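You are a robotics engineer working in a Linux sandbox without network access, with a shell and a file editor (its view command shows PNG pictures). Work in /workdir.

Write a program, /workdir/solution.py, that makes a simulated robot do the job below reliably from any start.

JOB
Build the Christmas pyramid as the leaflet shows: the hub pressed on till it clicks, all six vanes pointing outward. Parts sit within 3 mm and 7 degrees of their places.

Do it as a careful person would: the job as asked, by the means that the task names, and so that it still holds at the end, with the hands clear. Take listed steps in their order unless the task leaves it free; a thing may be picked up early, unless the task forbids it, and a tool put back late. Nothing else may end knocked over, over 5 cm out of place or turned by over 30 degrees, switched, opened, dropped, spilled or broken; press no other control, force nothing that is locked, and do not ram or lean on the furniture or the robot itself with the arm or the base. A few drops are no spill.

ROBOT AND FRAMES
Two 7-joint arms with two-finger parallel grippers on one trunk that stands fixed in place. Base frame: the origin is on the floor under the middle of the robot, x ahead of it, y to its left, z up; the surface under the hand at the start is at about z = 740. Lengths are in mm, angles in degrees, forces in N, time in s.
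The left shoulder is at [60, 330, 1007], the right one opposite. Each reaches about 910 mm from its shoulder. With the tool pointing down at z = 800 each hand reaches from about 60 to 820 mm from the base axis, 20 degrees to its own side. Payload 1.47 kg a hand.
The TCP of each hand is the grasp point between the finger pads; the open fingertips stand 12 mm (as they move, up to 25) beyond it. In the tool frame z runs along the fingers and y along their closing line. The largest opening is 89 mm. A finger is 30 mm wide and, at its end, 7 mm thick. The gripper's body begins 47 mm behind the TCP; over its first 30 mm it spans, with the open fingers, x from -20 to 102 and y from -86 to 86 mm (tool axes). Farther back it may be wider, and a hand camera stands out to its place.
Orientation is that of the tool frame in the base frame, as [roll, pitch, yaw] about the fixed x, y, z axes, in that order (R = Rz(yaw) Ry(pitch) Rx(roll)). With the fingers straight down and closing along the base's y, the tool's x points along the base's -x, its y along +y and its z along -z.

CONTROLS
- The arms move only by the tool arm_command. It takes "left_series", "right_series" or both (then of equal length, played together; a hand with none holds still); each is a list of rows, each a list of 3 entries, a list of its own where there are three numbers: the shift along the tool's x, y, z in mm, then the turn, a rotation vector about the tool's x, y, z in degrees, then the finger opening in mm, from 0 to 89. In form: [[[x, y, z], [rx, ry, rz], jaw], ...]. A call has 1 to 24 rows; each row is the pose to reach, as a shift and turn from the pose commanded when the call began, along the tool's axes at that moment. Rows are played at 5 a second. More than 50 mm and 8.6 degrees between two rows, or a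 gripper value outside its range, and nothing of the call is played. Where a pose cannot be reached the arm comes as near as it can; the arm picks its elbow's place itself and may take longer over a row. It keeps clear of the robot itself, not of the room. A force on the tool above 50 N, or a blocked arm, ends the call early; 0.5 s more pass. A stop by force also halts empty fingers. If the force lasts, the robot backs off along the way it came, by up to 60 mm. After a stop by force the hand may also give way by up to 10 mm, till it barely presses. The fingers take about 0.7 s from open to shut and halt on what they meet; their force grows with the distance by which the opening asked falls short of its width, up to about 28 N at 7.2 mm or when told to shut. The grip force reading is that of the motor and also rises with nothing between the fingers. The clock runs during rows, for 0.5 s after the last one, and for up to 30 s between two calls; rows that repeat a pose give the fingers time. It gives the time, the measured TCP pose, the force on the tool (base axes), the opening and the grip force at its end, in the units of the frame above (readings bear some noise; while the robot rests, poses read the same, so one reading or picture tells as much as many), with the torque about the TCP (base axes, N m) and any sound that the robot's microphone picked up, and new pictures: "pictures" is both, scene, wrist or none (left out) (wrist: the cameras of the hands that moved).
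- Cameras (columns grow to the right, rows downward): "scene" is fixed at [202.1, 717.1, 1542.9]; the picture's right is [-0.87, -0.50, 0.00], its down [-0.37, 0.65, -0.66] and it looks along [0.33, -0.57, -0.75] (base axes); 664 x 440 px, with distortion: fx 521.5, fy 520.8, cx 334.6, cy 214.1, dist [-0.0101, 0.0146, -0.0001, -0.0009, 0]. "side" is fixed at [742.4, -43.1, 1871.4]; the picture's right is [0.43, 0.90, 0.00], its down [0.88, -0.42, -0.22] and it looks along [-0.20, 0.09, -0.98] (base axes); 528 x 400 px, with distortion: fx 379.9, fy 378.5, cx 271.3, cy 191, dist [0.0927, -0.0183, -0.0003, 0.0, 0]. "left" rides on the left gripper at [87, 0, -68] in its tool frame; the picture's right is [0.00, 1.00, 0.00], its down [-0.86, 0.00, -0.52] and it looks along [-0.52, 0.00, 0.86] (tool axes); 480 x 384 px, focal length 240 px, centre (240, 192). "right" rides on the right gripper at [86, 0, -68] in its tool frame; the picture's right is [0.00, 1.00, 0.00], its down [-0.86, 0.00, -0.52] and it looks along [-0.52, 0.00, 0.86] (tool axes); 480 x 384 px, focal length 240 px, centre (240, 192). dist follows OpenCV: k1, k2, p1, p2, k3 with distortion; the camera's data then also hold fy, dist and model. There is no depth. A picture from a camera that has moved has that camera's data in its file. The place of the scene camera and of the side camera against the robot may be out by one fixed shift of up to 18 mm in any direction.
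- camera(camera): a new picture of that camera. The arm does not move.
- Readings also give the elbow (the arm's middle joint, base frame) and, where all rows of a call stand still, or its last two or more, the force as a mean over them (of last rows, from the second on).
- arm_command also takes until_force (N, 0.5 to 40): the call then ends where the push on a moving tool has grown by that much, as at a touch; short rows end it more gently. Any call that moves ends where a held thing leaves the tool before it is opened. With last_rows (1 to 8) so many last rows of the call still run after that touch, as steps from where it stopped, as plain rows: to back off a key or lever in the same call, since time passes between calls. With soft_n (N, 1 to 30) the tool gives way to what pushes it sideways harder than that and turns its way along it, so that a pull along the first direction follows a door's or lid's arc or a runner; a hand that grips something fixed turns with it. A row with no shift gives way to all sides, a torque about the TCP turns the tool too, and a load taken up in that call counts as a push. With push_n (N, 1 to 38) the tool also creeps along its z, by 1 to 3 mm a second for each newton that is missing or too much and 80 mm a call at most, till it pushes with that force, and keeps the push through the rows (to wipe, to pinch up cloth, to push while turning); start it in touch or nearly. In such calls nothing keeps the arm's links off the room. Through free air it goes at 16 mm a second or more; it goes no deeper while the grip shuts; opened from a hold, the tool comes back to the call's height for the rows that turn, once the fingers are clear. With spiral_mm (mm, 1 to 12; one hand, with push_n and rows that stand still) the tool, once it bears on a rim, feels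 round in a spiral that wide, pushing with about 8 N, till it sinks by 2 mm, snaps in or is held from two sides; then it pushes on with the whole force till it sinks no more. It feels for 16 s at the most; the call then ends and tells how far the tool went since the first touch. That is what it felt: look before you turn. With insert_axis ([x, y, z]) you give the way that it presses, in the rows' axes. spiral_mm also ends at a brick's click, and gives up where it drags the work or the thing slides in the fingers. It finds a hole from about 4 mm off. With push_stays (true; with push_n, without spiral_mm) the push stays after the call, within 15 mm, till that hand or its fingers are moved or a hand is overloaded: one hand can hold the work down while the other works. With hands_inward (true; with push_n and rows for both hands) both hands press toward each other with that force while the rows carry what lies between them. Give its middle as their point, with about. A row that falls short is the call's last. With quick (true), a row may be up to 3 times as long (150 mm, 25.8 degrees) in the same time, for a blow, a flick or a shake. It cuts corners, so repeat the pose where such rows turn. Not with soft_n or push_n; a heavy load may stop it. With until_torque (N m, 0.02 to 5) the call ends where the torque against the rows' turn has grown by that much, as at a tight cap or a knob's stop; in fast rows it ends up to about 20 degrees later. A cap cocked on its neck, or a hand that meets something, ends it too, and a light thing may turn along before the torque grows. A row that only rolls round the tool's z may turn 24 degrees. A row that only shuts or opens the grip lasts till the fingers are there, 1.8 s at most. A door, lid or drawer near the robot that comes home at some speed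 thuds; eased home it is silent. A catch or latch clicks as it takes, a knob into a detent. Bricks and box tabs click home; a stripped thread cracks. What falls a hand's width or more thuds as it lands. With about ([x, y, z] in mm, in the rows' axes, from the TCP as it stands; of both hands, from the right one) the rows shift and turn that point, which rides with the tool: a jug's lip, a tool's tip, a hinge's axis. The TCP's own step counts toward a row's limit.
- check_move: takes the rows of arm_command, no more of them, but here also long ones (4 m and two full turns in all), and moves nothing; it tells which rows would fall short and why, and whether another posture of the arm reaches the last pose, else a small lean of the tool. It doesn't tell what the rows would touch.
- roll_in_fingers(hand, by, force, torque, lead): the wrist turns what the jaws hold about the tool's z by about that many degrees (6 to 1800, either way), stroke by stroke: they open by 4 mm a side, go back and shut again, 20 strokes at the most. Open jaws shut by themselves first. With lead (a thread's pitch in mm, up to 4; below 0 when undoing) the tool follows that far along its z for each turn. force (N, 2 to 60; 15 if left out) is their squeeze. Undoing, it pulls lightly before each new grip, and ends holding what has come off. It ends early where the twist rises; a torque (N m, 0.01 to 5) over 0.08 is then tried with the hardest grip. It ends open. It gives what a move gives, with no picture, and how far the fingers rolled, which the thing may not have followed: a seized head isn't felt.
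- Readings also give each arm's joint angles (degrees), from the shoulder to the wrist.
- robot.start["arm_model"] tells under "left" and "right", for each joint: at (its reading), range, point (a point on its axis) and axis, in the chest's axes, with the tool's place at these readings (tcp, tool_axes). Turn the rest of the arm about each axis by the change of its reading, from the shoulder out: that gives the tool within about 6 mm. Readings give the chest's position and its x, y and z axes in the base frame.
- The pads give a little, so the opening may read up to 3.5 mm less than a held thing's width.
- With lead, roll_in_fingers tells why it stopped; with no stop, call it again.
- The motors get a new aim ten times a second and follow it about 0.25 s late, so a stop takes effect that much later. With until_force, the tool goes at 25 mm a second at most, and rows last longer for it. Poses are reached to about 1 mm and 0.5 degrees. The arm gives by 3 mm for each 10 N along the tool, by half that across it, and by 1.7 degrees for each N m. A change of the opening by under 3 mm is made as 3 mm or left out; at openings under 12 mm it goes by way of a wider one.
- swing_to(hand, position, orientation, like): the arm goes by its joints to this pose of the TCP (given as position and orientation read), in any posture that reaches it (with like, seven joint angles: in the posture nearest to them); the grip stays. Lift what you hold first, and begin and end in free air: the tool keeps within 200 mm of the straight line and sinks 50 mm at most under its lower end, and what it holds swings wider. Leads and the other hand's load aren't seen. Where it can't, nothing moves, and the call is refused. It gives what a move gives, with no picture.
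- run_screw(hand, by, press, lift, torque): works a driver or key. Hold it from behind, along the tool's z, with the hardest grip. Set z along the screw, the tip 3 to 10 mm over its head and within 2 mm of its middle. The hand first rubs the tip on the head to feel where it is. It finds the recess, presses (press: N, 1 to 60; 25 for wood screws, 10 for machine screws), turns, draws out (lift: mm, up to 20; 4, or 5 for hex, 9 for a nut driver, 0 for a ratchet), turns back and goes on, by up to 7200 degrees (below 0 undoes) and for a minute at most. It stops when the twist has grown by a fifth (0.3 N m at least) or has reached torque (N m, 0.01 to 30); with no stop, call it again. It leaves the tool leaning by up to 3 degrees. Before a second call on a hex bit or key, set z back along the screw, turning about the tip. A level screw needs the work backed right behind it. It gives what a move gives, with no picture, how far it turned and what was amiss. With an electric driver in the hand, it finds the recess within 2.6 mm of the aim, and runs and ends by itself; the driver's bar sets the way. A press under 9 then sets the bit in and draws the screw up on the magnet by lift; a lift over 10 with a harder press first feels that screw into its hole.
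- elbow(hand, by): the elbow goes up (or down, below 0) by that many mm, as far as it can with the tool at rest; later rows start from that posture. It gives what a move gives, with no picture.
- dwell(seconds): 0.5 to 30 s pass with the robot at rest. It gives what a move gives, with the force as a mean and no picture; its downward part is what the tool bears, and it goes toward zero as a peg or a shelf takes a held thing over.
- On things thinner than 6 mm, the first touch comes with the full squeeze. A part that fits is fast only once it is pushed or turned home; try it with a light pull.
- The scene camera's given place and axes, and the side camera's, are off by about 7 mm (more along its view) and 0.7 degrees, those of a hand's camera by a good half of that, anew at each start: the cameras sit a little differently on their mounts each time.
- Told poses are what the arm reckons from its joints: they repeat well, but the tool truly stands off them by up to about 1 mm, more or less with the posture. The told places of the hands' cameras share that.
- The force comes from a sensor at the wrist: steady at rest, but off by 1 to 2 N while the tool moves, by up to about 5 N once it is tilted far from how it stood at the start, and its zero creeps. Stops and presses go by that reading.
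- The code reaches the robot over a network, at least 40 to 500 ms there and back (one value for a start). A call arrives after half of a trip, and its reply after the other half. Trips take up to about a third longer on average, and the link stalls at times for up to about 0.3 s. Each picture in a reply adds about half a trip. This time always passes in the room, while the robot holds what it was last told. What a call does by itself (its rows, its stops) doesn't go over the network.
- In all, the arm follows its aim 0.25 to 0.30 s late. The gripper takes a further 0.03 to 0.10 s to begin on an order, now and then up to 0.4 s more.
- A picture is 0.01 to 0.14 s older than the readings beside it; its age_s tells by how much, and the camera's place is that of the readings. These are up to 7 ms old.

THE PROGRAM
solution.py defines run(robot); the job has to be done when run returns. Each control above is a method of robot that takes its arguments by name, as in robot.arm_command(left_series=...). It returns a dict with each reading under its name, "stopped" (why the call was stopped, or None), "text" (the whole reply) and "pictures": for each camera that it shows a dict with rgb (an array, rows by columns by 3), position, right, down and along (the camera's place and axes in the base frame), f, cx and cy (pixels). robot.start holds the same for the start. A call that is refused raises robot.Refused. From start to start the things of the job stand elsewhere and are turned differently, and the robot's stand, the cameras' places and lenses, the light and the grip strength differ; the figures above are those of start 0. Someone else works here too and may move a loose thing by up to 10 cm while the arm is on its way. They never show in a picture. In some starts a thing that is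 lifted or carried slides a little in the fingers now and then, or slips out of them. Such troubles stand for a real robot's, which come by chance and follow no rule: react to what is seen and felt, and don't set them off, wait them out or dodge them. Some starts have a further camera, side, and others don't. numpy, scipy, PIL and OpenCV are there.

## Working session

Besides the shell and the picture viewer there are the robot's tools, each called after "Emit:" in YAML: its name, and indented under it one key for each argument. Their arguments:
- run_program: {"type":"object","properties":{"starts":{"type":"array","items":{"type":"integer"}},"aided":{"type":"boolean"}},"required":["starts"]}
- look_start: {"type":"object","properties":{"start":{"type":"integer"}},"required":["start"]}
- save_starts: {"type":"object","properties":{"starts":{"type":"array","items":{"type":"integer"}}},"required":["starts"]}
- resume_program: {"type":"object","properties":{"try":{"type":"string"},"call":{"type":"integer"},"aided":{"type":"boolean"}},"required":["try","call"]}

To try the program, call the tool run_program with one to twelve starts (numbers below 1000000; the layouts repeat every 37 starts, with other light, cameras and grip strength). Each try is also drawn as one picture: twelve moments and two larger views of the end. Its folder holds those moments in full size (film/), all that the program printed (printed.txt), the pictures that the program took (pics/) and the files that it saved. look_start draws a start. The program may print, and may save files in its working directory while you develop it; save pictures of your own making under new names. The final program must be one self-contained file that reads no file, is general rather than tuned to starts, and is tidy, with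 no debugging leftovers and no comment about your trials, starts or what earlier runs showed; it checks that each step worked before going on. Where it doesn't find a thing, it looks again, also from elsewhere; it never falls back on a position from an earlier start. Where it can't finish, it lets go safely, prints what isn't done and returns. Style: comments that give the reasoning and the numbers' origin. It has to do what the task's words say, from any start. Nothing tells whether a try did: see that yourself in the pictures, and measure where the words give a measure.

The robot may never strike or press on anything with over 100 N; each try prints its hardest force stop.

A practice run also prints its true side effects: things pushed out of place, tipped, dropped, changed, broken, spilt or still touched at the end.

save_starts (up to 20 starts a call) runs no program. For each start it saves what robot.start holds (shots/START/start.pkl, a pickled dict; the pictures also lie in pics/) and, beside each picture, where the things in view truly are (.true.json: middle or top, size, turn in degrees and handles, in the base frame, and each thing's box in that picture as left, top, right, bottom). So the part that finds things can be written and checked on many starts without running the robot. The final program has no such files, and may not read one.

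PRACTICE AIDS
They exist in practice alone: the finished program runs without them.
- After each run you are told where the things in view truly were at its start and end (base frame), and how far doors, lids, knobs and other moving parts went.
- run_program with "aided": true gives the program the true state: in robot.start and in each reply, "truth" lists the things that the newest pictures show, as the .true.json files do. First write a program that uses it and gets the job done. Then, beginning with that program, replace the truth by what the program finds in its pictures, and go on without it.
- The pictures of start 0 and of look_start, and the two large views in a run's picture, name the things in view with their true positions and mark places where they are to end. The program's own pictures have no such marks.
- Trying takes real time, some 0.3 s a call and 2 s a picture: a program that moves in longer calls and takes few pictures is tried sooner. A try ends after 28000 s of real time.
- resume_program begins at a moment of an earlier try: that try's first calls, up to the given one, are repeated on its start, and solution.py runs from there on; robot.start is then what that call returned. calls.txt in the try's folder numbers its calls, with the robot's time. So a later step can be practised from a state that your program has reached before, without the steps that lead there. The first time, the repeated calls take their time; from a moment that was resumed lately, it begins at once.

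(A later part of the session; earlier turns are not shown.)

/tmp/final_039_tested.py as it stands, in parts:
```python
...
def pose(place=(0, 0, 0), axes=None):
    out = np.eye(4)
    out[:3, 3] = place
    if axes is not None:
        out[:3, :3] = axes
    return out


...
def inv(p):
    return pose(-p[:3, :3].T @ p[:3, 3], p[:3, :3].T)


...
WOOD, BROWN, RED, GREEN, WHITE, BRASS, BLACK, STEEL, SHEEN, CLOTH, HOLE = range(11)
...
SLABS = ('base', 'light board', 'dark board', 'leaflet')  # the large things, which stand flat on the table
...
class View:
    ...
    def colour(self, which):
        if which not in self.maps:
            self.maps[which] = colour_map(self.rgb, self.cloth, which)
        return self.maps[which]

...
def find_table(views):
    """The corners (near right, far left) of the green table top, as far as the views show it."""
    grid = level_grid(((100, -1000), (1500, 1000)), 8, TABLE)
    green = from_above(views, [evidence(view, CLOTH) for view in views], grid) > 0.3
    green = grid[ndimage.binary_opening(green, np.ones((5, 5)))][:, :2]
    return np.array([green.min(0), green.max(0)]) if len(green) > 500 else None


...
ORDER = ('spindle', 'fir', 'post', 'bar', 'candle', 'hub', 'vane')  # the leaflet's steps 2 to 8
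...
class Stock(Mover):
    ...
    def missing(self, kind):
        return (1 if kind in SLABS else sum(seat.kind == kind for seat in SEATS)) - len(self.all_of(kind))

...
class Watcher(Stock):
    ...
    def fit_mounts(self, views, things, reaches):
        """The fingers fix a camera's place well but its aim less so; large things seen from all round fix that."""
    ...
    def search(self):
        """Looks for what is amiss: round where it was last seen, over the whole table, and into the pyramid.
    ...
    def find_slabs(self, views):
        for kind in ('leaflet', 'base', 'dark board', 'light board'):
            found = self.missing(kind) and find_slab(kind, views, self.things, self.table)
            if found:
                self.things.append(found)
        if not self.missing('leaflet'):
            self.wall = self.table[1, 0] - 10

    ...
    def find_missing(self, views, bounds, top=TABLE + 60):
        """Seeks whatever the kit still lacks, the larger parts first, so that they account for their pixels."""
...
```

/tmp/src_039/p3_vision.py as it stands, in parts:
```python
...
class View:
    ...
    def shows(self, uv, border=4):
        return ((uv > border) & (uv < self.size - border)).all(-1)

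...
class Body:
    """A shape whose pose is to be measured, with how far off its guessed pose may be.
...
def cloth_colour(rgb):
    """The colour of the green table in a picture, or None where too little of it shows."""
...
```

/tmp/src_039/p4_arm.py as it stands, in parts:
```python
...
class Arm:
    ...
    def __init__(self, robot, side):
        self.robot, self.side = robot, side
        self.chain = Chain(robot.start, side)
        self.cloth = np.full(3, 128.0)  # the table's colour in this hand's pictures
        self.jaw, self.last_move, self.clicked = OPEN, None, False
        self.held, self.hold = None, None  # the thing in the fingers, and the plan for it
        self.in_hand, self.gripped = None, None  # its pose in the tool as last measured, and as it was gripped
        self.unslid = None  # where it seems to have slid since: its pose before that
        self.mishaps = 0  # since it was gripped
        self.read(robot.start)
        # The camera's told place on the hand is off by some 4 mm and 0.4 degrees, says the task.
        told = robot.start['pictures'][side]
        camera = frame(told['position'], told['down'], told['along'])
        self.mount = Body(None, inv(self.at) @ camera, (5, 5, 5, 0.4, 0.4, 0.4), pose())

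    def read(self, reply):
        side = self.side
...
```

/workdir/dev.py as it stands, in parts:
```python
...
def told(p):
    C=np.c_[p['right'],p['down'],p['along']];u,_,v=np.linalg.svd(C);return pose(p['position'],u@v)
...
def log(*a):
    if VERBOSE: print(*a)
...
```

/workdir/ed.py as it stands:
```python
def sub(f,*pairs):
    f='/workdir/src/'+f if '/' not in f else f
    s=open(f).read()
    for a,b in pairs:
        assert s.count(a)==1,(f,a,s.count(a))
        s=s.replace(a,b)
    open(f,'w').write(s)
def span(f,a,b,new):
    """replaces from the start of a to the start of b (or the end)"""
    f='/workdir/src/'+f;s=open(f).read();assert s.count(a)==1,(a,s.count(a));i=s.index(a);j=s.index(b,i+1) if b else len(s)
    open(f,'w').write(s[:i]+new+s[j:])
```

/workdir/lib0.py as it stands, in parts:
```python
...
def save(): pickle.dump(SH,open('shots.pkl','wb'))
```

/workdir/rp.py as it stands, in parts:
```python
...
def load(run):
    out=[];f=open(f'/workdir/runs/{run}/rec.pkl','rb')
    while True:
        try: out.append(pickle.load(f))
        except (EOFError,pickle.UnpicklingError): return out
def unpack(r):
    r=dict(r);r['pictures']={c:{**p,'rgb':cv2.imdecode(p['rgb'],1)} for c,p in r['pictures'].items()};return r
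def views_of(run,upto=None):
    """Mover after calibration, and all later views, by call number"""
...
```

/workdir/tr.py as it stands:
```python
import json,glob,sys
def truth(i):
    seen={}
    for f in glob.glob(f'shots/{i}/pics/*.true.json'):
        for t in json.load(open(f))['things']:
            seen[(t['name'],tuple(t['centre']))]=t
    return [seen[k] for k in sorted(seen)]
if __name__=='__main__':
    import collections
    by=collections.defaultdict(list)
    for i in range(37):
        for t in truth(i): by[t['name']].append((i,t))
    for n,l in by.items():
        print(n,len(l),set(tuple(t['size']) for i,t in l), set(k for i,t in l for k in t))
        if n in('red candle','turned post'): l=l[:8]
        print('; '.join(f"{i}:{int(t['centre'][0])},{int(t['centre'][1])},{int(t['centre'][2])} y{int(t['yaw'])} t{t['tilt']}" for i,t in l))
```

Emit:
run_program:
  starts: [239]

```text
start 239: the program ran to its end; ended at 172 s after 102 calls; force stops 0; side effects: none; picture: runs/040_start239/film.png
truly, at the start (base frame, mm): pyramid base middle [639.0, -103.0, 760.0], turned -92.0 degrees; platter spindle middle [774.0, 213.0, 833.0], turned 117.0 degrees; little fir middle [641.0, 364.0, 770.0], turned 114.0 degrees; little fir middle [702.0, 336.0, 770.0], turned 15.0 degrees; little fir middle [785.0, 63.0, 770.0], turned 15.0 degrees; turned post middle [619.0, 166.0, 822.0], turned -91.0 degrees; turned post middle [617.0, 106.0, 822.0], turned -91.0 degrees; red bridge bar middle [442.0, -68.0, 748.0], turned -109.0 degrees; red candle middle [510.0, 228.0, 781.0], turned -91.0 degrees; red candle middle [509.0, 168.0, 781.0], turned -91.0 degrees; red candle middle [507.0, 108.0, 781.0], turned -91.0 degrees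; red candle middle [565.0, 227.0, 781.0], turned -91.0 degrees; wooden vane middle [625.0, -353.0, 768.0], turned -86.0 degrees; wooden vane middle [690.0, -349.0, 768.0], turned -86.0 degrees; wooden vane middle [815.0, -452.0, 749.0], turned -107.0 degrees; wooden vane middle [557.0, -488.0, 749.0], turned -94.0 degrees
truly, at the end (base frame, mm): pyramid base middle [639.0, -103.0, 760.0], turned -92.0 degrees; platter spindle middle [774.0, 213.0, 833.0], turned 117.0 degrees; little fir middle [641.0, 364.0, 770.0], turned 114.0 degrees; little fir middle [702.0, 336.0, 770.0], turned 15.0 degrees; little fir middle [785.0, 63.0, 770.0], turned 15.0 degrees; turned post middle [619.0, 166.0, 822.0], turned -91.0 degrees; turned post middle [617.0, 106.0, 822.0], turned -91.0 degrees; red bridge bar middle [442.0, -68.0, 748.0], turned -109.0 degrees; red candle middle [510.0, 228.0, 781.0], turned -91.0 degrees; red candle middle [509.0, 168.0, 781.0], turned -91.0 degrees; red candle middle [507.0, 108.0, 781.0], turned -91.0 degrees; red candle middle [565.0, 227.0, 781.0], turned -91.0 degrees; wooden vane middle [625.0, -353.0, 768.0], turned -86.0 degrees; wooden vane middle [690.0, -349.0, 768.0], turned -86.0 degrees; wooden vane middle [815.0, -452.0, 749.0], turned -107.0 degrees; wooden vane middle [557.0, -488.0, 749.0], turned -94.0 degrees
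Trying again: the base is not to be found.
Trying again: the base is not to be found.
Not done: spindle, fir, post, bar, candle, hub, vane
```

```bash
cd /workdir; export OMP_NUM_THREADS=1 OPENBLAS_NUM_THREADS=1; cp /tmp/final_039_tested.py solution.py; cat runs/040_start239/log.txt | cut -c1-200; sed -n '168,443p' src/p6_stock.py | grep -v "^\s*log(" | sed -n '1,77p;94,124p;176,184p;226,244p'; cat dev.py | head -30; sed -n '/^def cloth_colour/,/^class View/p' src/p3_vision.py
```

```text
38 search ['base', 'spindle', 'fir', 'post', 'bar', 'candle', 'hub', 'vane', 'light board', 'dark board', 'leaflet'] None
58 found; missing ['base', 'spindle', 'fir', 'post', 'bar', 'candle', 'hub', 'vane', 'light board', 'dark board', 'leaflet']
58 search ['base', 'spindle', 'fir', 'post', 'bar', 'candle', 'hub', 'vane', 'light board', 'dark board', 'leaflet'] None
78 found; missing ['base', 'spindle', 'fir', 'post', 'bar', 'candle', 'hub', 'vane', 'light board', 'dark board', 'leaflet']
78 MISHAP the base is not to be found
78 search ['base', 'spindle', 'fir', 'post', 'bar', 'candle', 'hub', 'vane', 'light board', 'dark board', 'leaflet'] None
99 found; missing ['base', 'spindle', 'fir', 'post', 'bar', 'candle', 'hub', 'vane', 'light board', 'dark board', 'leaflet']
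99 MISHAP the base is not to be found
102 END False
    """Keeps the list of things true to what the cameras show."""

    def __init__(self, robot):
        super().__init__(robot)
        self.table, self.finger_views, self.searches = None, {}, 0
        self.doubted = []  # built things that a search has been made for since the last part went in

    def calibrate(self):
        """Finds each hand camera's true place from the outlines of its own fingers at three openings."""
        views = []
        for opening in (25, 55, OPEN):
            rows = [[[0, 0, 0], [0, 0, 0], opening]] * 2
            reply = self.robot.arm_command(left_series=rows, right_series=rows, pictures='none')
            for arm in self.arms:
                arm.read(reply)
            for arm in self.arms:
                picture, width = self.robot.camera(camera=arm.side)['pictures'][arm.side], round(arm.width, 1)
                views.append(self.view_of(arm, picture))
                self.finger_views[View(picture, np.eye(4), arm.mount, [(links(width), np.eye(4))], arm.cloth)] = pads(width)
        self.fit_mounts([], [], WIDE)
        return views[-2:]

    def fit_mounts(self, views, things, reaches):
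        """The fingers fix a camera's place well but its aim less so; large things seen from all round fix that."""
        fingers = Body(pads(OPEN), np.eye(4), np.full(6, 0.001))
        fingers.shape_in = self.finger_views.get
        bodies = [Body(thing.shape, thing.at, (5, 5, 0.5, 0.1, 0.1, 2)) for thing in things]
        for body in bodies:
            body.shape_in = dict.fromkeys(views, body.shape).get
        fit([*self.finger_views, *views], [fingers, *bodies], reaches=reaches,
            slack=[0.001] * len(self.finger_views) + [0.3] * len(views), mounts=[arm.mount for arm in self.arms])
        for thing, body in zip(things, bodies):
            self.update(thing, body.at)

    def look_or_clear(self, arm, *where, **wishes):
        """As look_from; if the other arm is in the way, it goes home first."""
        view = self.look_from(arm, *where, **wishes)
        if view is None and self.park(self.other(arm)):
            view = self.look_from(arm, *where, **wishes)
        return view

    def survey(self, shift=0.0):
        """Pictures of the whole table from 380 mm over it, each arm taking its own side.

        The gripper is held on a different side for each, which shows up errors in the camera's aim.
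        """
        views, wall, middle = [], self.table[1, 0], self.table[:, 1].mean()
        for arm in self.arms:
            out = np.sign(arm.chain.shoulder[1]) * Y
            if not arm.held:
                self.preset(arm, OPEN)
            for before, aside, hand_side in ((420, 110, -out), (610, 120, -X), (610, 370, -X), (400, 380, out)):
                target = np.array([wall - before + 40 + shift, middle, TABLE]) + (aside + shift) * out
                eyes = [target + (-back, 0, up) for up in (380, 440) for back in (40, 120, 200)]
                views.append(self.look_or_clear(arm, eyes, target, (0, 1, 2, 1.5, 2.5, 3.5), hand_side=1.5 * hand_side))
        return [view for view in views if view]

    def look_round(self, target, count, distances, elevations, sights=None):
        """Pictures of a place from sides that differ, each by whichever free hand has the better view."""
        views, eyes = [], eyes_round(target, distances, elevations, 30)
        free = [arm for arm in self.arms if not arm.held]
        for _ in range(count):
            costs = norm(eyes - target) / 150 + sum(off_square(eyes, target, view.eye) for view in views[-1:])
            for view in views:
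                costs = costs + 4 * ramp(unit(eyes - target) @ unit(view.eye - target), 0.3, 1)
            arm = min(free, key=lambda arm: next(self.viewpoints(arm, eyes, target, costs, sights), (np.inf,))[0])
            self.preset(arm, OPEN)
            views += filter(None, [self.look_or_clear(arm, eyes, target, costs, sights=sights)])
        return views

    def fly_high(self):
        """While a thing may be anywhere, the hands stay over the tallest: the spindle, or the pyramid."""
        tops = [apply(thing.at, thing.shape.points)[:, 2].max() for thing in self.things if thing.seat]
        self.keep_over = max([TABLE + 195, *tops])

    def sought(self):
        return any(self.missing(kind) for kind in (*ORDER, 'base'))

    def search(self):
        """Looks for what is amiss: round where it was last seen, over the whole table, and into the pyramid.

        Each search takes other viewpoints than the one before.
        """
        spot, shift = self.last_seen, (0, 40, -40, 80, -80)[self.searches % 5]
        self.searches += 1
        self.fly_high()
        if spot is not None:
            spot = np.r_[spot[:2] + shift / 2, TABLE + 30]
            self.take_stock(self.look_round(spot, 4, (330, 400, 470), (50, 65, 80)), square_round(spot, 200))
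        if spot is None or self.sought():
            self.take_stock(self.survey(shift or 20), self.table)
        self.keep_over = None
        for base in self.all_of('base') if self.sought() else ():
            views = self.look_round(base.middle + (70 + shift / 2) * Z, 4, (280, 350), (25, 40, 55))
            self.take_stock(views, square_round(base.middle, 170), top=TABLE + 250)
        self.last_seen = None

    def take_stock(self, views, bounds, top=TABLE + 60):
        """Brings the list of things up to date within bounds."""
        bounds = np.clip(bounds, *self.table)
        self.refind_base(views)
        self.refind_rotor(views)
        self.review(views, bounds)
        self.find_missing(views, bounds, top)

    def refind_base(self, views):
        """Measures the base again. If it has been moved, all that is built on it has gone along."""
        for base in self.all_of('base'):
            if found:
                self.things.append(found)
        if not self.missing('leaflet'):
            self.wall = self.table[1, 0] - 10

    def find_seated(self, views):
        """Finds parts that are in their seats already."""
        for kind in ORDER:
            for seat in self.free_seats(kind):
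        self.find_seated(views)
        for kind in MAIN_COLOUR:
            if kind == 'post':
                self.find_posts_on_board(views)
            if self.missing(kind):
                self.things += find_parts(kind, self.missing(kind), views, self.things, bounds, top)
            if kind == 'spindle':
                self.find_creeping(views, bounds)
            if kind == 'post':
                self.find_post_lying_on_board(views)
        for part in [part for kind in ORDER for part in self.loose(kind) if not any(part is arm.held for arm in self.arms)]:
            for seat in self.free_seats(part.kind):
                if self.sits(part.kind, part.at, seat):
                    self.install(part, seat)

    def find_creeping(self, views, bounds):
        """Pictures of a creeping spindle do not agree, so it is sought in each alone, the newest first."""
        for view in views[::-1]:
            if self.missing('spindle'):
import glob,os,sys,pickle,time
exec(compile(''.join(open(f).read() for f in sorted(glob.glob('/workdir/src/p*.py'))),'/workdir/_all.py','exec'))
open('/workdir/_all.py','w').write(''.join(open(f).read() for f in sorted(glob.glob('/workdir/src/p*.py'))))
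np.set_printoptions(precision=2,suppress=True,linewidth=200)
def told(p):
    C=np.c_[p['right'],p['down'],p['along']];u,_,v=np.linalg.svd(C);return pose(p['position'],u@v)
def draw(view,items,screens=(),sc=3,crop=True,pad=25,size=None):
    P=[]
    for shape,at in items:
        pts,n,c,w=outline(view,shape,at,[*screens,*[i for i in items if i[1] is not at]],3)
        if len(pts): P.append(view.project(apply(at,pts))[0])
    P=np.vstack(P) if P else np.array([[240,192.]])
    lo=np.maximum(P.min(0)-pad,0).astype(int);hi=np.minimum(P.max(0)+pad,view.size).astype(int)
    if not crop: lo,hi=np.array([0,0]),view.size
    if size: sc=min(6,size/max(hi-lo))
    im=cv2.resize(view.rgb[lo[1]:hi[1],lo[0]:hi[0],::-1].astype(np.uint8),None,fx=sc,fy=sc,interpolation=cv2.INTER_CUBIC)
    for u in (P-lo)*sc: cv2.circle(im,tuple(np.round((u-.5)*16).astype(int)),16 if sc>1.5 else 8,(255,0,255),-1,cv2.LINE_AA,4)
    return im[::-1,::-1].copy()
def sheet(ims,out='/workdir/v/a.png',width=1900,labels=None):
    rows=[[]];w=0
    for k,i in enumerate(ims):
        if labels: i=i.copy();cv2.putText(i,str(labels[k]),(2,12),0,.45,(0,0,0),3);cv2.putText(i,str(labels[k]),(2,12),0,.45,(0,255,255),1)
        if w+i.shape[1]>width and rows[-1]: rows.append([]);w=0
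        rows[-1].append(i);w+=i.shape[1]+2
    R=[]
    for r in rows:
        h=max(i.shape[0] for i in r);R.append(np.hstack([cv2.copyMakeBorder(i,0,h-i.shape[0]+2,0,2,0) for i in r]))
    w=max(r.shape[1] for r in R)
    cv2.imwrite(out,np.vstack([cv2.copyMakeBorder(r,0,0,0,w-r.shape[1],0) for r in R]))
def log(*a):
def cloth_colour(rgb):
    """The colour of the green table in a picture, or None where too little of it shows."""
    r, g, b = np.moveaxis(rgb[::3, ::3].astype(float) + 1, 2, 0)
    green = (g > 1.12 * r) & (g < 1.9 * r) & (g > 1.02 * b) & (g > 70)
    if green.mean() < 0.03:
        return None
    lit = green & (g >= np.percentile(g[green], 40))
    return np.array([np.median(channel[lit]) for channel in (r, g, b)])


def colour_map(rgb, cloth, which):
    """How well each pixel fits one of the kit's colours, from 0 to 255.

    Colours are taken as logarithmic ratios to the table's, which removes a camera's cast and gain.
    The bounds lie halfway between the ranges that the kit's colours take in light and in shade.
    """
    r, light, b = np.moveaxis(np.log((rgb + 6) / (cloth + 6).astype(np.float32)), 2, 0)
    red, blue = r - light, b - light
    darkwood = ramp(blue + 1.15 * red, .40, .47)
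    factors = {
        WOOD: lambda: (ramp(red, .14, .24), 1 - darkwood, ramp(blue, .04, -.01), ramp(blue, -.44, -.34),
                       ramp(light, -.85, -.6)),
        BROWN: lambda: (ramp(red, .3, .42), ramp(red + .8 * blue, .72, .62), ramp(blue, -.42, -.32),
                        np.maximum(darkwood, ramp(light, -.6, -.8))),
        RED: lambda: (ramp(red + .8 * blue, .6, .8),),
        GREEN: lambda: (ramp(red - .2 * ramp(light, -.7, -1.1), -.07, -.18),),
        SHEEN: lambda: (ramp(red, .22, .13), ramp(light, -.15, -.35)),
        WHITE: lambda: (ramp(red, .12, .18), ramp(red, .42, .35), ramp(blue, -.02, .03), ramp(blue, .23, .18),
                        ramp(light, -.6, -.3)),
        BRASS: lambda: (ramp(blue, -.26, -.42), ramp(red, .1, .2)),
        BLACK: lambda: (ramp(light, -.7, -1.0), ramp(red, .0, .12)),
        CLOTH: lambda: (ramp(np.abs(red), .14, .07), ramp(np.abs(blue), .14, .07)),
    }
    match = np.prod(factors[which](), 0)
    if which == WOOD:  # Glare clips pale wood to plain white, so such pixels speak neither for nor against it.
        match = np.maximum(match, 0.5 * ramp(rgb[..., :2].min(2), 244, 252))
    return (255 * match).astype(np.uint8)
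```

```bash
cd /workdir; export OMP_NUM_THREADS=1 OPENBLAS_NUM_THREADS=1; cat > q75.py <<'E'
from rp import *
import sys
m,vs=views_of(sys.argv[1]);print(list(vs));print([(t.kind,np.round(t.middle)) for t in m.things],[np.round(a.cloth) for a in m.arms])
ims=[]
V=list(vs.values())
for v in (V[0],V[2],V[4],V[5]):
    ims+= [v.rgb.astype(np.uint8),np.dstack([v.colour(BRASS),v.colour(WOOD),v.colour(BROWN)]).astype(np.uint8)]
from PIL import Image
Image.fromarray(np.vstack([np.hstack(ims[:4]),np.hstack(ims[4:])])).resize((1440,576)).save('v/a.png')
E
python q75.py 040_start239
```

```text
[-1, -2, 16, 19, 22, 25, 28, 32, 35, 38, 43, 46, 49, 52, 55, 58, 63, 66, 69, 72, 75, 78, 83, 86, 89, 93, 96, 99]
[] [array([128., 128., 128.]), array([130., 159., 141.])]
```

View /workdir/v/a.png

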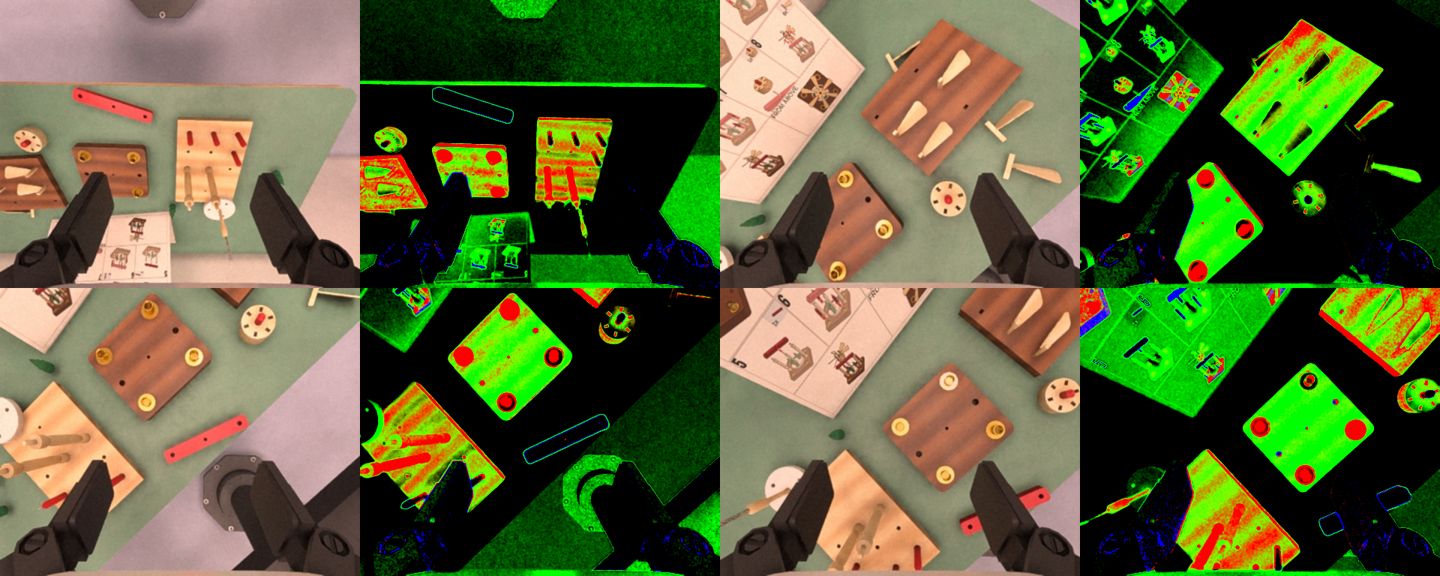

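```bash
cd /workdir; export OMP_NUM_THREADS=1 OPENBLAS_NUM_THREADS=1; grep -n "cloth" src/*.py | grep -v "^src/p3_vision.py.*def cloth_colour" | cut -c1-170; cat > q76.py <<'E'
from dev import *
import re
F={}
for f in sorted(glob.glob('runs/*/pics/000_[lr]*.png')+glob.glob('shots/*/pics/000_[lr]*.png')):
    s=re.search(r'(?:start|shots/)(\d+)/',f)
    if s: F[int(s.group(1)),f[-9:-4].strip('_')]=f
def chroma(rgb): return np.log((rgb[...,::2]+6.)/(rgb[...,1:2]+6.))
def first(rgb):
    px=cv2.blur(rgb,(5,5))[::3,::3].reshape(-1,3);px=px[px[:,1]>50]
    g=chroma(px)@(1,.6)
    return np.median(px[g<np.percentile(g,10)],0)
rows=[]
for (s,c),f in F.items():
    rgb=cv2.imread(f)[...,::-1];a=first(rgb.copy());o=cloth_colour(rgb)
    ch=chroma(cv2.blur(rgb.copy(),(5,5)));share=(np.abs(ch-chroma(a)).max(-1)<0.1).mean()
    rows.append((s,c=='left',*chroma(a),a[1],share,*((chroma(o)-chroma(a)) if o is not None else (9,9)),o[1] if o is not None else 0))
A=np.array(rows);pickle.dump(F,open('/tmp/F.pkl','wb'));print(len(A))
for k,n in enumerate(('red','blue','g','share','dred','dblue','oldg')): print(n,np.round(np.percentile(A[:,2+k],[0,1,5,25,50,75,95,99,100]),3))
for k in (2,3): o=np.argsort(A[:,k]);print(A[o[:4]],A[o[-6:]],sep='\n')
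print(A[np.argsort(A[:,5])[:4]])
E
python q76.py
```

```text
src/p3_vision.py:24:    def __init__(self, picture, tool, mount, screens, cloth):
src/p3_vision.py:28:        self.tool, self.mount, self.screens, self.cloth = tool, mount, screens, cloth
src/p3_vision.py:56:            self.maps[which] = colour_map(self.rgb, self.cloth, which)
src/p3_vision.py:266:def colour_map(rgb, cloth, which):
src/p3_vision.py:272:    r, light, b = np.moveaxis(np.log((rgb + 6) / (cloth + 6).astype(np.float32)), 2, 0)
src/p4_arm.py:139:        self.cloth = np.full(3, 128.0)  # the table's colour in this hand's pictures
src/p5_motion.py:275:        cloth = cloth_colour(picture['rgb'])
src/p5_motion.py:276:        arm.cloth = arm.cloth if cloth is None else cloth
src/p5_motion.py:277:        return View(picture, arm.at, arm.mount, [*arm.screens(), *self.screens_of_other(arm)], arm.cloth)
src/p6_stock.py:186:                self.finger_views[View(picture, np.eye(4), arm.mount, [(links(width), np.eye(4))], arm.cloth)] = pads(width)
454
red [-0.43 -0.36 -0.34 -0.3  -0.28 -0.25 -0.21 -0.18 -0.06]
blue [-0.25 -0.2  -0.19 -0.14 -0.12 -0.1  -0.06 -0.04 -0.02]
g [109.   117.53 127.   143.   154.   166.   182.35 189.47 217.  ]
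share [0.1  0.15 0.22 0.31 0.36 0.42 0.46 0.49 0.5 ]
dred [0.   0.01 0.02 0.02 0.03 0.03 0.04 0.05 9.  ]
dblue [-0.01 -0.    0.    0.01  0.01  0.02  0.02  0.03  9.  ]
oldg [  0.   120.59 135.   151.   163.   174.   190.35 197.94 229.  ]
[[222.     0.    -0.43  -0.02 172.     0.31   0.01   0.   177.  ]
 [190.     1.    -0.37  -0.08 180.     0.28   0.03   0.02 193.  ]
 [ 40.     0.    -0.36  -0.03 155.     0.31   0.02   0.   162.  ]
 [172.     1.    -0.36  -0.1  142.     0.35   0.02   0.02 146.  ]]
[[101.     1.    -0.18  -0.22 123.     0.37   0.02   0.01 128.  ]
 [197.     1.    -0.18  -0.2  142.     0.34   0.02   0.01 148.  ]
 [ 95.     0.    -0.17  -0.13 171.     0.42   0.04   0.02 184.  ]
 [  7.     0.    -0.17  -0.19 165.     0.41   0.03   0.02 172.  ]
 [228.     0.    -0.15  -0.2  144.     0.41   0.01   0.01 150.  ]
 [239.     1.    -0.06  -0.25 139.     0.27   9.     9.     0.  ]]
[[239.     1.    -0.06  -0.25 139.     0.27   9.     9.     0.  ]
 [ 59.     1.    -0.2   -0.22 123.     0.36   0.02   0.01 126.  ]
 [101.     1.    -0.18  -0.22 123.     0.37   0.02   0.01 128.  ]
 [155.     1.    -0.22  -0.21 133.     0.43   0.03   0.02 141.  ]]
[[214.     1.    -0.36  -0.04 137.     0.46   0.02   0.01 145.  ]
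 [193.     0.    -0.34  -0.03 146.     0.28   0.02   0.   151.  ]
 [ 40.     0.    -0.36  -0.03 155.     0.31   0.02   0.   162.  ]
 [219.     0.    -0.33  -0.03 130.     0.3    0.03   0.   136.  ]
 [131.     0.    -0.34  -0.03 147.     0.43   0.01   0.   151.  ]
 [222.     0.    -0.43  -0.02 172.     0.31   0.01   0.   177.  ]]
[[260.     1.    -0.26  -0.16 153.     0.1    0.    -0.   159.  ]
 [  5.     1.    -0.27  -0.12 173.     0.13   0.02   0.02 179.  ]
 [151.     1.    -0.21  -0.18 145.     0.14   0.03   0.01 154.  ]
 [230.     1.    -0.26  -0.12 162.     0.14   0.03   0.01 174.  ]]
```

```bash
cd /workdir; export OMP_NUM_THREADS=1 OPENBLAS_NUM_THREADS=1; cat > e28.py <<'E'
from ed import *
span('p3_vision.py','def cloth_colour(rgb):','def colour_map','''def greenest(rgb):
    """The colour of a picture's greenest 4 %. Seen from above that is the table, whatever the camera's cast."""
    pixels = cv2.blur(rgb.astype(np.float32), (5, 5)).reshape(-1, 3) + 1
    pixels = pixels[pixels[:, 1] > 0.4 * np.percentile(pixels[:, 1], 75)]  # in the dark, grain outweighs colour
    greenness = np.log(pixels) @ (-0.6, 1, -0.4)
    return np.median(pixels[greenness >= np.percentile(greenness, 96)], 0)


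def cloth_colour(rgb, rough):
    """The colour of the green table in a picture, given roughly, or None where too little of it shows.

    Its shadows and the firs are darker; the leaflet is redder by a third, and the floor bluer by as much.
    """
    pixels = rgb[::3, ::3].reshape(-1, 3) + 1.0
    r, g, b = (pixels / rough).T
    green = (r < 1.18 * g) & (r > 0.7 * g) & (b < 1.12 * g) & (g > 0.45)
    if green.mean() < 0.03:
        return None
    return np.median(pixels[green & (g >= np.percentile(g[green], 40))], 0)


''')
sub('p4_arm.py',('''        self.cloth = np.full(3, 128.0)  # the table's colour in this hand's pictures
''',''),
('''        self.mount = Body(None, inv(self.at) @ camera, (5, 5, 5, 0.4, 0.4, 0.4), pose())
''','''        self.mount = Body(None, inv(self.at) @ camera, (5, 5, 5, 0.4, 0.4, 0.4), pose())
        self.first_cloth = self.cloth = greenest(told['rgb'])  # the table's colour in its first and latest pictures
'''))
sub('p5_motion.py',("cloth_colour(picture['rgb'])","cloth_colour(picture['rgb'], arm.first_cloth)"))
E
python e28.py; ./mk.sh; cat > q77.py <<'E'
from rp import *
def old(rgb):
    r, g, b = np.moveaxis(rgb[::3, ::3].astype(float) + 1, 2, 0)
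    green = (g > 1.12 * r) & (g < 1.9 * r) & (g > 1.02 * b) & (g > 70)
    if green.mean() < 0.03: return None
    lit = green & (g >= np.percentile(g[green], 40))
    return np.array([np.median(channel[lit]) for channel in (r, g, b)])
def ch(c): return np.log(c[::2]/c[1])
F=pickle.load(open('/tmp/F.pkl','rb'));rows=[]
for (s,c),f in F.items():
    rgb=cv2.imread(f)[...,::-1];a=greenest(rgb);n=cloth_colour(rgb,a);o=old(rgb)
    if o is None or n is None: print(s,c,a,n,o);continue
    rows.append((s,*(ch(n)-ch(a)),np.log(n[1]/a[1]),*(ch(n)-ch(o)),np.log(n[1]/o[1])))
A=np.array(rows);np.set_printoptions(precision=3)
print(np.percentile(A[:,1:],[0,1,50,99,100],axis=0))
for run in ('038_start222','038_start219','038_start260','037_start214','036_start197','040_start239','037_start205'):
    rec=load(run);st=unpack(rec[0][2]);rows=[];none=[0,0,0]
    first={c:greenest(st['pictures'][c]['rgb']) for c in('left','right')}
    for name,k,r,_ in rec:
        if name=='camera':
            c=k['camera'];rgb=unpack(r)['pictures'][c]['rgb'];n,o=cloth_colour(rgb,first[c]),old(rgb)
            none[0]+=n is None;none[1]+=o is None;none[2]+=1
            if n is not None: rows.append((*(ch(n)-ch(first[c])),np.log(n[1]/first[c][1]),*(((ch(n)-ch(o)).tolist()+[np.log(n[1]/o[1])]) if o is not None else (0,0,0))))
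    print(run,none);print(np.percentile(rows,[0,50,100],axis=0))
E
python q77.py
```

```text
239 left [123.   131.52 101.2 ] [145. 150. 118.] None
[[-0.006  0.002 -0.012 -0.013 -0.009 -0.008]
 [ 0.001  0.003  0.003 -0.009 -0.006 -0.007]
 [ 0.029  0.016  0.061  0.     0.     0.   ]
 [ 0.056  0.038  0.175  0.012  0.008  0.009]
 [ 0.059  0.045  0.209  0.033  0.014  0.026]]
038_start222 [3, 62, 294]
[[-0.009 -0.003 -0.243 -0.036 -0.008 -0.023]
 [ 0.027  0.014 -0.021  0.     0.     0.   ]
 [ 0.077  0.034  0.154  0.057  0.037  0.244]]
038_start219 [4, 4, 363]
[[-0.018 -0.012 -0.342 -0.011 -0.01  -0.021]
 [ 0.031  0.01  -0.039  0.     0.     0.   ]
 [ 0.091  0.037  0.219  0.051  0.032  0.119]]
038_start260 [3, 3, 304]
[[-0.005 -0.016 -0.253 -0.008 -0.009 -0.007]
 [ 0.032  0.009  0.061  0.     0.     0.   ]
 [ 0.084  0.037  0.232  0.015  0.01   0.007]]
037_start214 [4, 4, 288]
[[-0.025 -0.004 -0.282 -0.013 -0.008 -0.089]
 [ 0.026  0.011  0.053  0.     0.     0.   ]
 [ 0.065  0.026  0.215  0.027  0.023  0.038]]
036_start197 [0, 0, 292]
[[-0.023 -0.011 -0.548 -0.009 -0.009 -0.008]
 [ 0.027  0.019  0.039  0.     0.     0.   ]
 [ 0.094  0.047  0.213  0.072  0.044  0.109]]
040_start239 [0, 13, 32]
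[[ 0.018  0.006 -0.099 -0.007 -0.007  0.   ]
 [ 0.041  0.025  0.062  0.     0.     0.   ]
 [ 0.058  0.036  0.233  0.008  0.     0.007]]
037_start205 [0, 0, 301]
[[-0.012 -0.001 -0.243 -0.017 -0.011 -0.05 ]
 [ 0.037  0.021  0.058  0.     0.     0.   ]
 [ 0.137  0.071  0.26   0.01   0.009  0.008]]
```

```bash
cd /workdir; export OMP_NUM_THREADS=1 OPENBLAS_NUM_THREADS=1; cat > q78.py <<'E'
import rp
from rp import *
import sys
def test(run,gains=None):
    orig=rp.unpack
    def un(r):
        r=orig(r)
        if gains is not None:
            for c,g in zip(('left','right'),gains):
                if c in r['pictures']: r['pictures'][c]['rgb']=np.clip(r['pictures'][c]['rgb']*np.array(g),0,255).astype(np.uint8)
        return r
    rp.unpack=un
    rec=load(run);n=[k for k,x in enumerate(rec) if x[0]=='camera'][6:14]
    m,vs=views_of(run,set(n));views=list(vs.values());m.table=find_table(views);m.wall=m.table[1,0]-150
    m.find_slabs(views);m.fit_mounts(views,[t for t in m.things if t.kind!='leaflet'],(6,4,3,2,2));m.find_missing(views,m.table)
    print(run,gains,'missing',{k:m.missing(k) for k in (*ORDER,*SLABS) if m.missing(k)},m.table.tolist(),flush=True)
    if gains is None: print([(t.kind,*np.round(t.middle).astype(int).tolist()) for t in m.things])
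    rp.unpack=orig
R,B=(1.1,.97,.85),(.88,1,1.14)
if sys.argv[1]=='a':
    test('040_start239');test('038_start222',(B,(1,1,1)));test('038_start219',(R,R));test('038_start215',(R,B))
else:
    test('038_start222');test('038_start260',(R,R));test('038_start216',(B,B));test('038_start220',((.7,.7,.7),(1.2,1.2,1.2)))
E
timeout 400 python q78.py a > /tmp/a.txt 2>&1 & timeout 400 python q78.py b > /tmp/b.txt 2>&1; wait; cat /tmp/a.txt /tmp/b.txt | cut -c1-700
```

```text
040_start239 None missing {'spindle': 1, 'fir': 2} [[404.0, -696.0], [1092.0, 496.0]]
[('leaflet', 941, -148, 872), ('base', 639, -102, 761), ('dark board', 696, -426, 750), ('light board', 613, 166, 750), ('hub', 533, -296, 763), ('bar', 442, -69, 749), ('post', 618, 165, 822), ('post', 617, 105, 822), ('candle', 513, 230, 775), ('candle', 565, 226, 781), ('candle', 507, 107, 795), ('candle', 497, 218, 807), ('fir', 784, 62, 770), ('vane', 690, -348, 769), ('vane', 699, -478, 769), ('vane', 625, -353, 769), ('vane', 557, -488, 750), ('vane', 466, -436, 750), ('vane', 813, -452, 752)]
038_start222 ((0.88, 1, 1.14), (1, 1, 1)) missing {} [[348.0, -544.0], [1044.0, 648.0]]
038_start219 ((1.1, 0.97, 0.85), (1.1, 0.97, 0.85)) missing {} [[404.0, -648.0], [1100.0, 544.0]]
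038_start215 ((1.1, 0.97, 0.85), (0.88, 1, 1.14)) missing {} [[348.0, -600.0], [1044.0, 600.0]]
038_start222 None missing {} [[348.0, -544.0], [1044.0, 648.0]]
[('leaflet', 888, 137, 872), ('base', 608, 77, 761), ('dark board', 618, -236, 750), ('light board', 523, 342, 750), ('spindle', 617, 450, 834), ('hub', 406, -222, 763), ('bar', 423, 49, 748), ('post', 523, 282, 822), ('post', 528, 342, 822), ('candle', 418, 350, 781), ('candle', 413, 290, 781), ('candle', 422, 410, 781), ('candle', 477, 406, 781), ('fir', 627, 206, 751), ('fir', 476, 123, 770), ('fir', 432, 195, 770), ('vane', 584, -359, 762), ('vane', 634, -110, 761), ('vane', 426, -116, 750), ('vane', 831, -194, 751), ('vane', 469, -399, 751), ('vane', 368, -42, 750)]
038_start260 ((1.1, 0.97, 0.85), (1.1, 0.97, 0.85)) missing {} [[500.0, -648.0], [1196.0, 544.0]]
038_start216 ((0.88, 1, 1.14), (0.88, 1, 1.14)) missing {} [[404.0, -648.0], [1100.0, 544.0]]
038_start220 ((0.7, 0.7, 0.7), (1.2, 1.2, 1.2)) missing {} [[348.0, -544.0], [1044.0, 648.0]]
```

```bash
cd /workdir; export OMP_NUM_THREADS=1 OPENBLAS_NUM_THREADS=1; timeout 300 python smoke.py 4t > /tmp/sm4.txt 2>&1 & timeout 300 python smoke.py 17v > /tmp/sm1.txt 2>&1; wait; for f in /tmp/sm1.txt /tmp/sm4.txt; do tail -n 2 $f | cut -c1-120; done; rm -rf /tmp/src_041; cp -r src /tmp/src_041; python final.py /workdir/solution.py; python -m py_compile solution.py; cp solution.py /tmp/final_041.py; diff /tmp/final_039_tested.py solution.py
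```

```text
17v True [] t 1563 cpu 78 spindle t=0 cpu 7  [774. 212. 834.] tilt 0|  confirm spindle merit 0.90 moved 0.0|    [0.9 0.9
4t True [] t 1657 cpu 83 tamp rw15l-10t10(0.9,0.1)
unused in shape_in : _view
3344 lines; {120: 50, 125: 19, 130: 0, 140: 0}
616,619c616,631
< def cloth_colour(rgb):
<     """The colour of the green table in a picture, or None where too little of it shows."""
<     r, g, b = np.moveaxis(rgb[::3, ::3].astype(float) + 1, 2, 0)
<     green = (g > 1.12 * r) & (g < 1.9 * r) & (g > 1.02 * b) & (g > 70)
---
> def greenest(rgb):
>     """The colour of a picture's greenest 4 %. Seen from above that is the table, whatever the camera's cast."""
>     pixels = cv2.blur(rgb.astype(np.float32), (5, 5)).reshape(-1, 3) + 1
>     pixels = pixels[pixels[:, 1] > 0.4 * np.percentile(pixels[:, 1], 75)]  # in the dark, grain outweighs colour
>     greenness = np.log(pixels) @ (-0.6, 1, -0.4)
>     return np.median(pixels[greenness >= np.percentile(greenness, 96)], 0)
> 
> 
> def cloth_colour(rgb, rough):
>     """The colour of the green table in a picture, given roughly, or None where too little of it shows.
> 
>     Its shadows and the firs are darker; the leaflet is redder by a third, and the floor bluer by as much.
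>     """
>     pixels = rgb[::3, ::3].reshape(-1, 3) + 1.0
>     r, g, b = (pixels / rough).T
>     green = (r < 1.18 * g) & (r > 0.7 * g) & (b < 1.12 * g) & (g > 0.45)
622,623c634
<     lit = green & (g >= np.percentile(g[green], 40))
<     return np.array([np.median(channel[lit]) for channel in (r, g, b)])
---
>     return np.median(pixels[green & (g >= np.percentile(g[green], 40))], 0)
1086d1096
<         self.cloth = np.full(3, 128.0)  # the table's colour in this hand's pictures
1096a1107
>         self.first_cloth = self.cloth = greenest(told['rgb'])  # the table's colour in its first and latest pictures
1445c1456
<         cloth = cloth_colour(picture['rgb'])
---
>         cloth = cloth_colour(picture['rgb'], arm.first_cloth)
```

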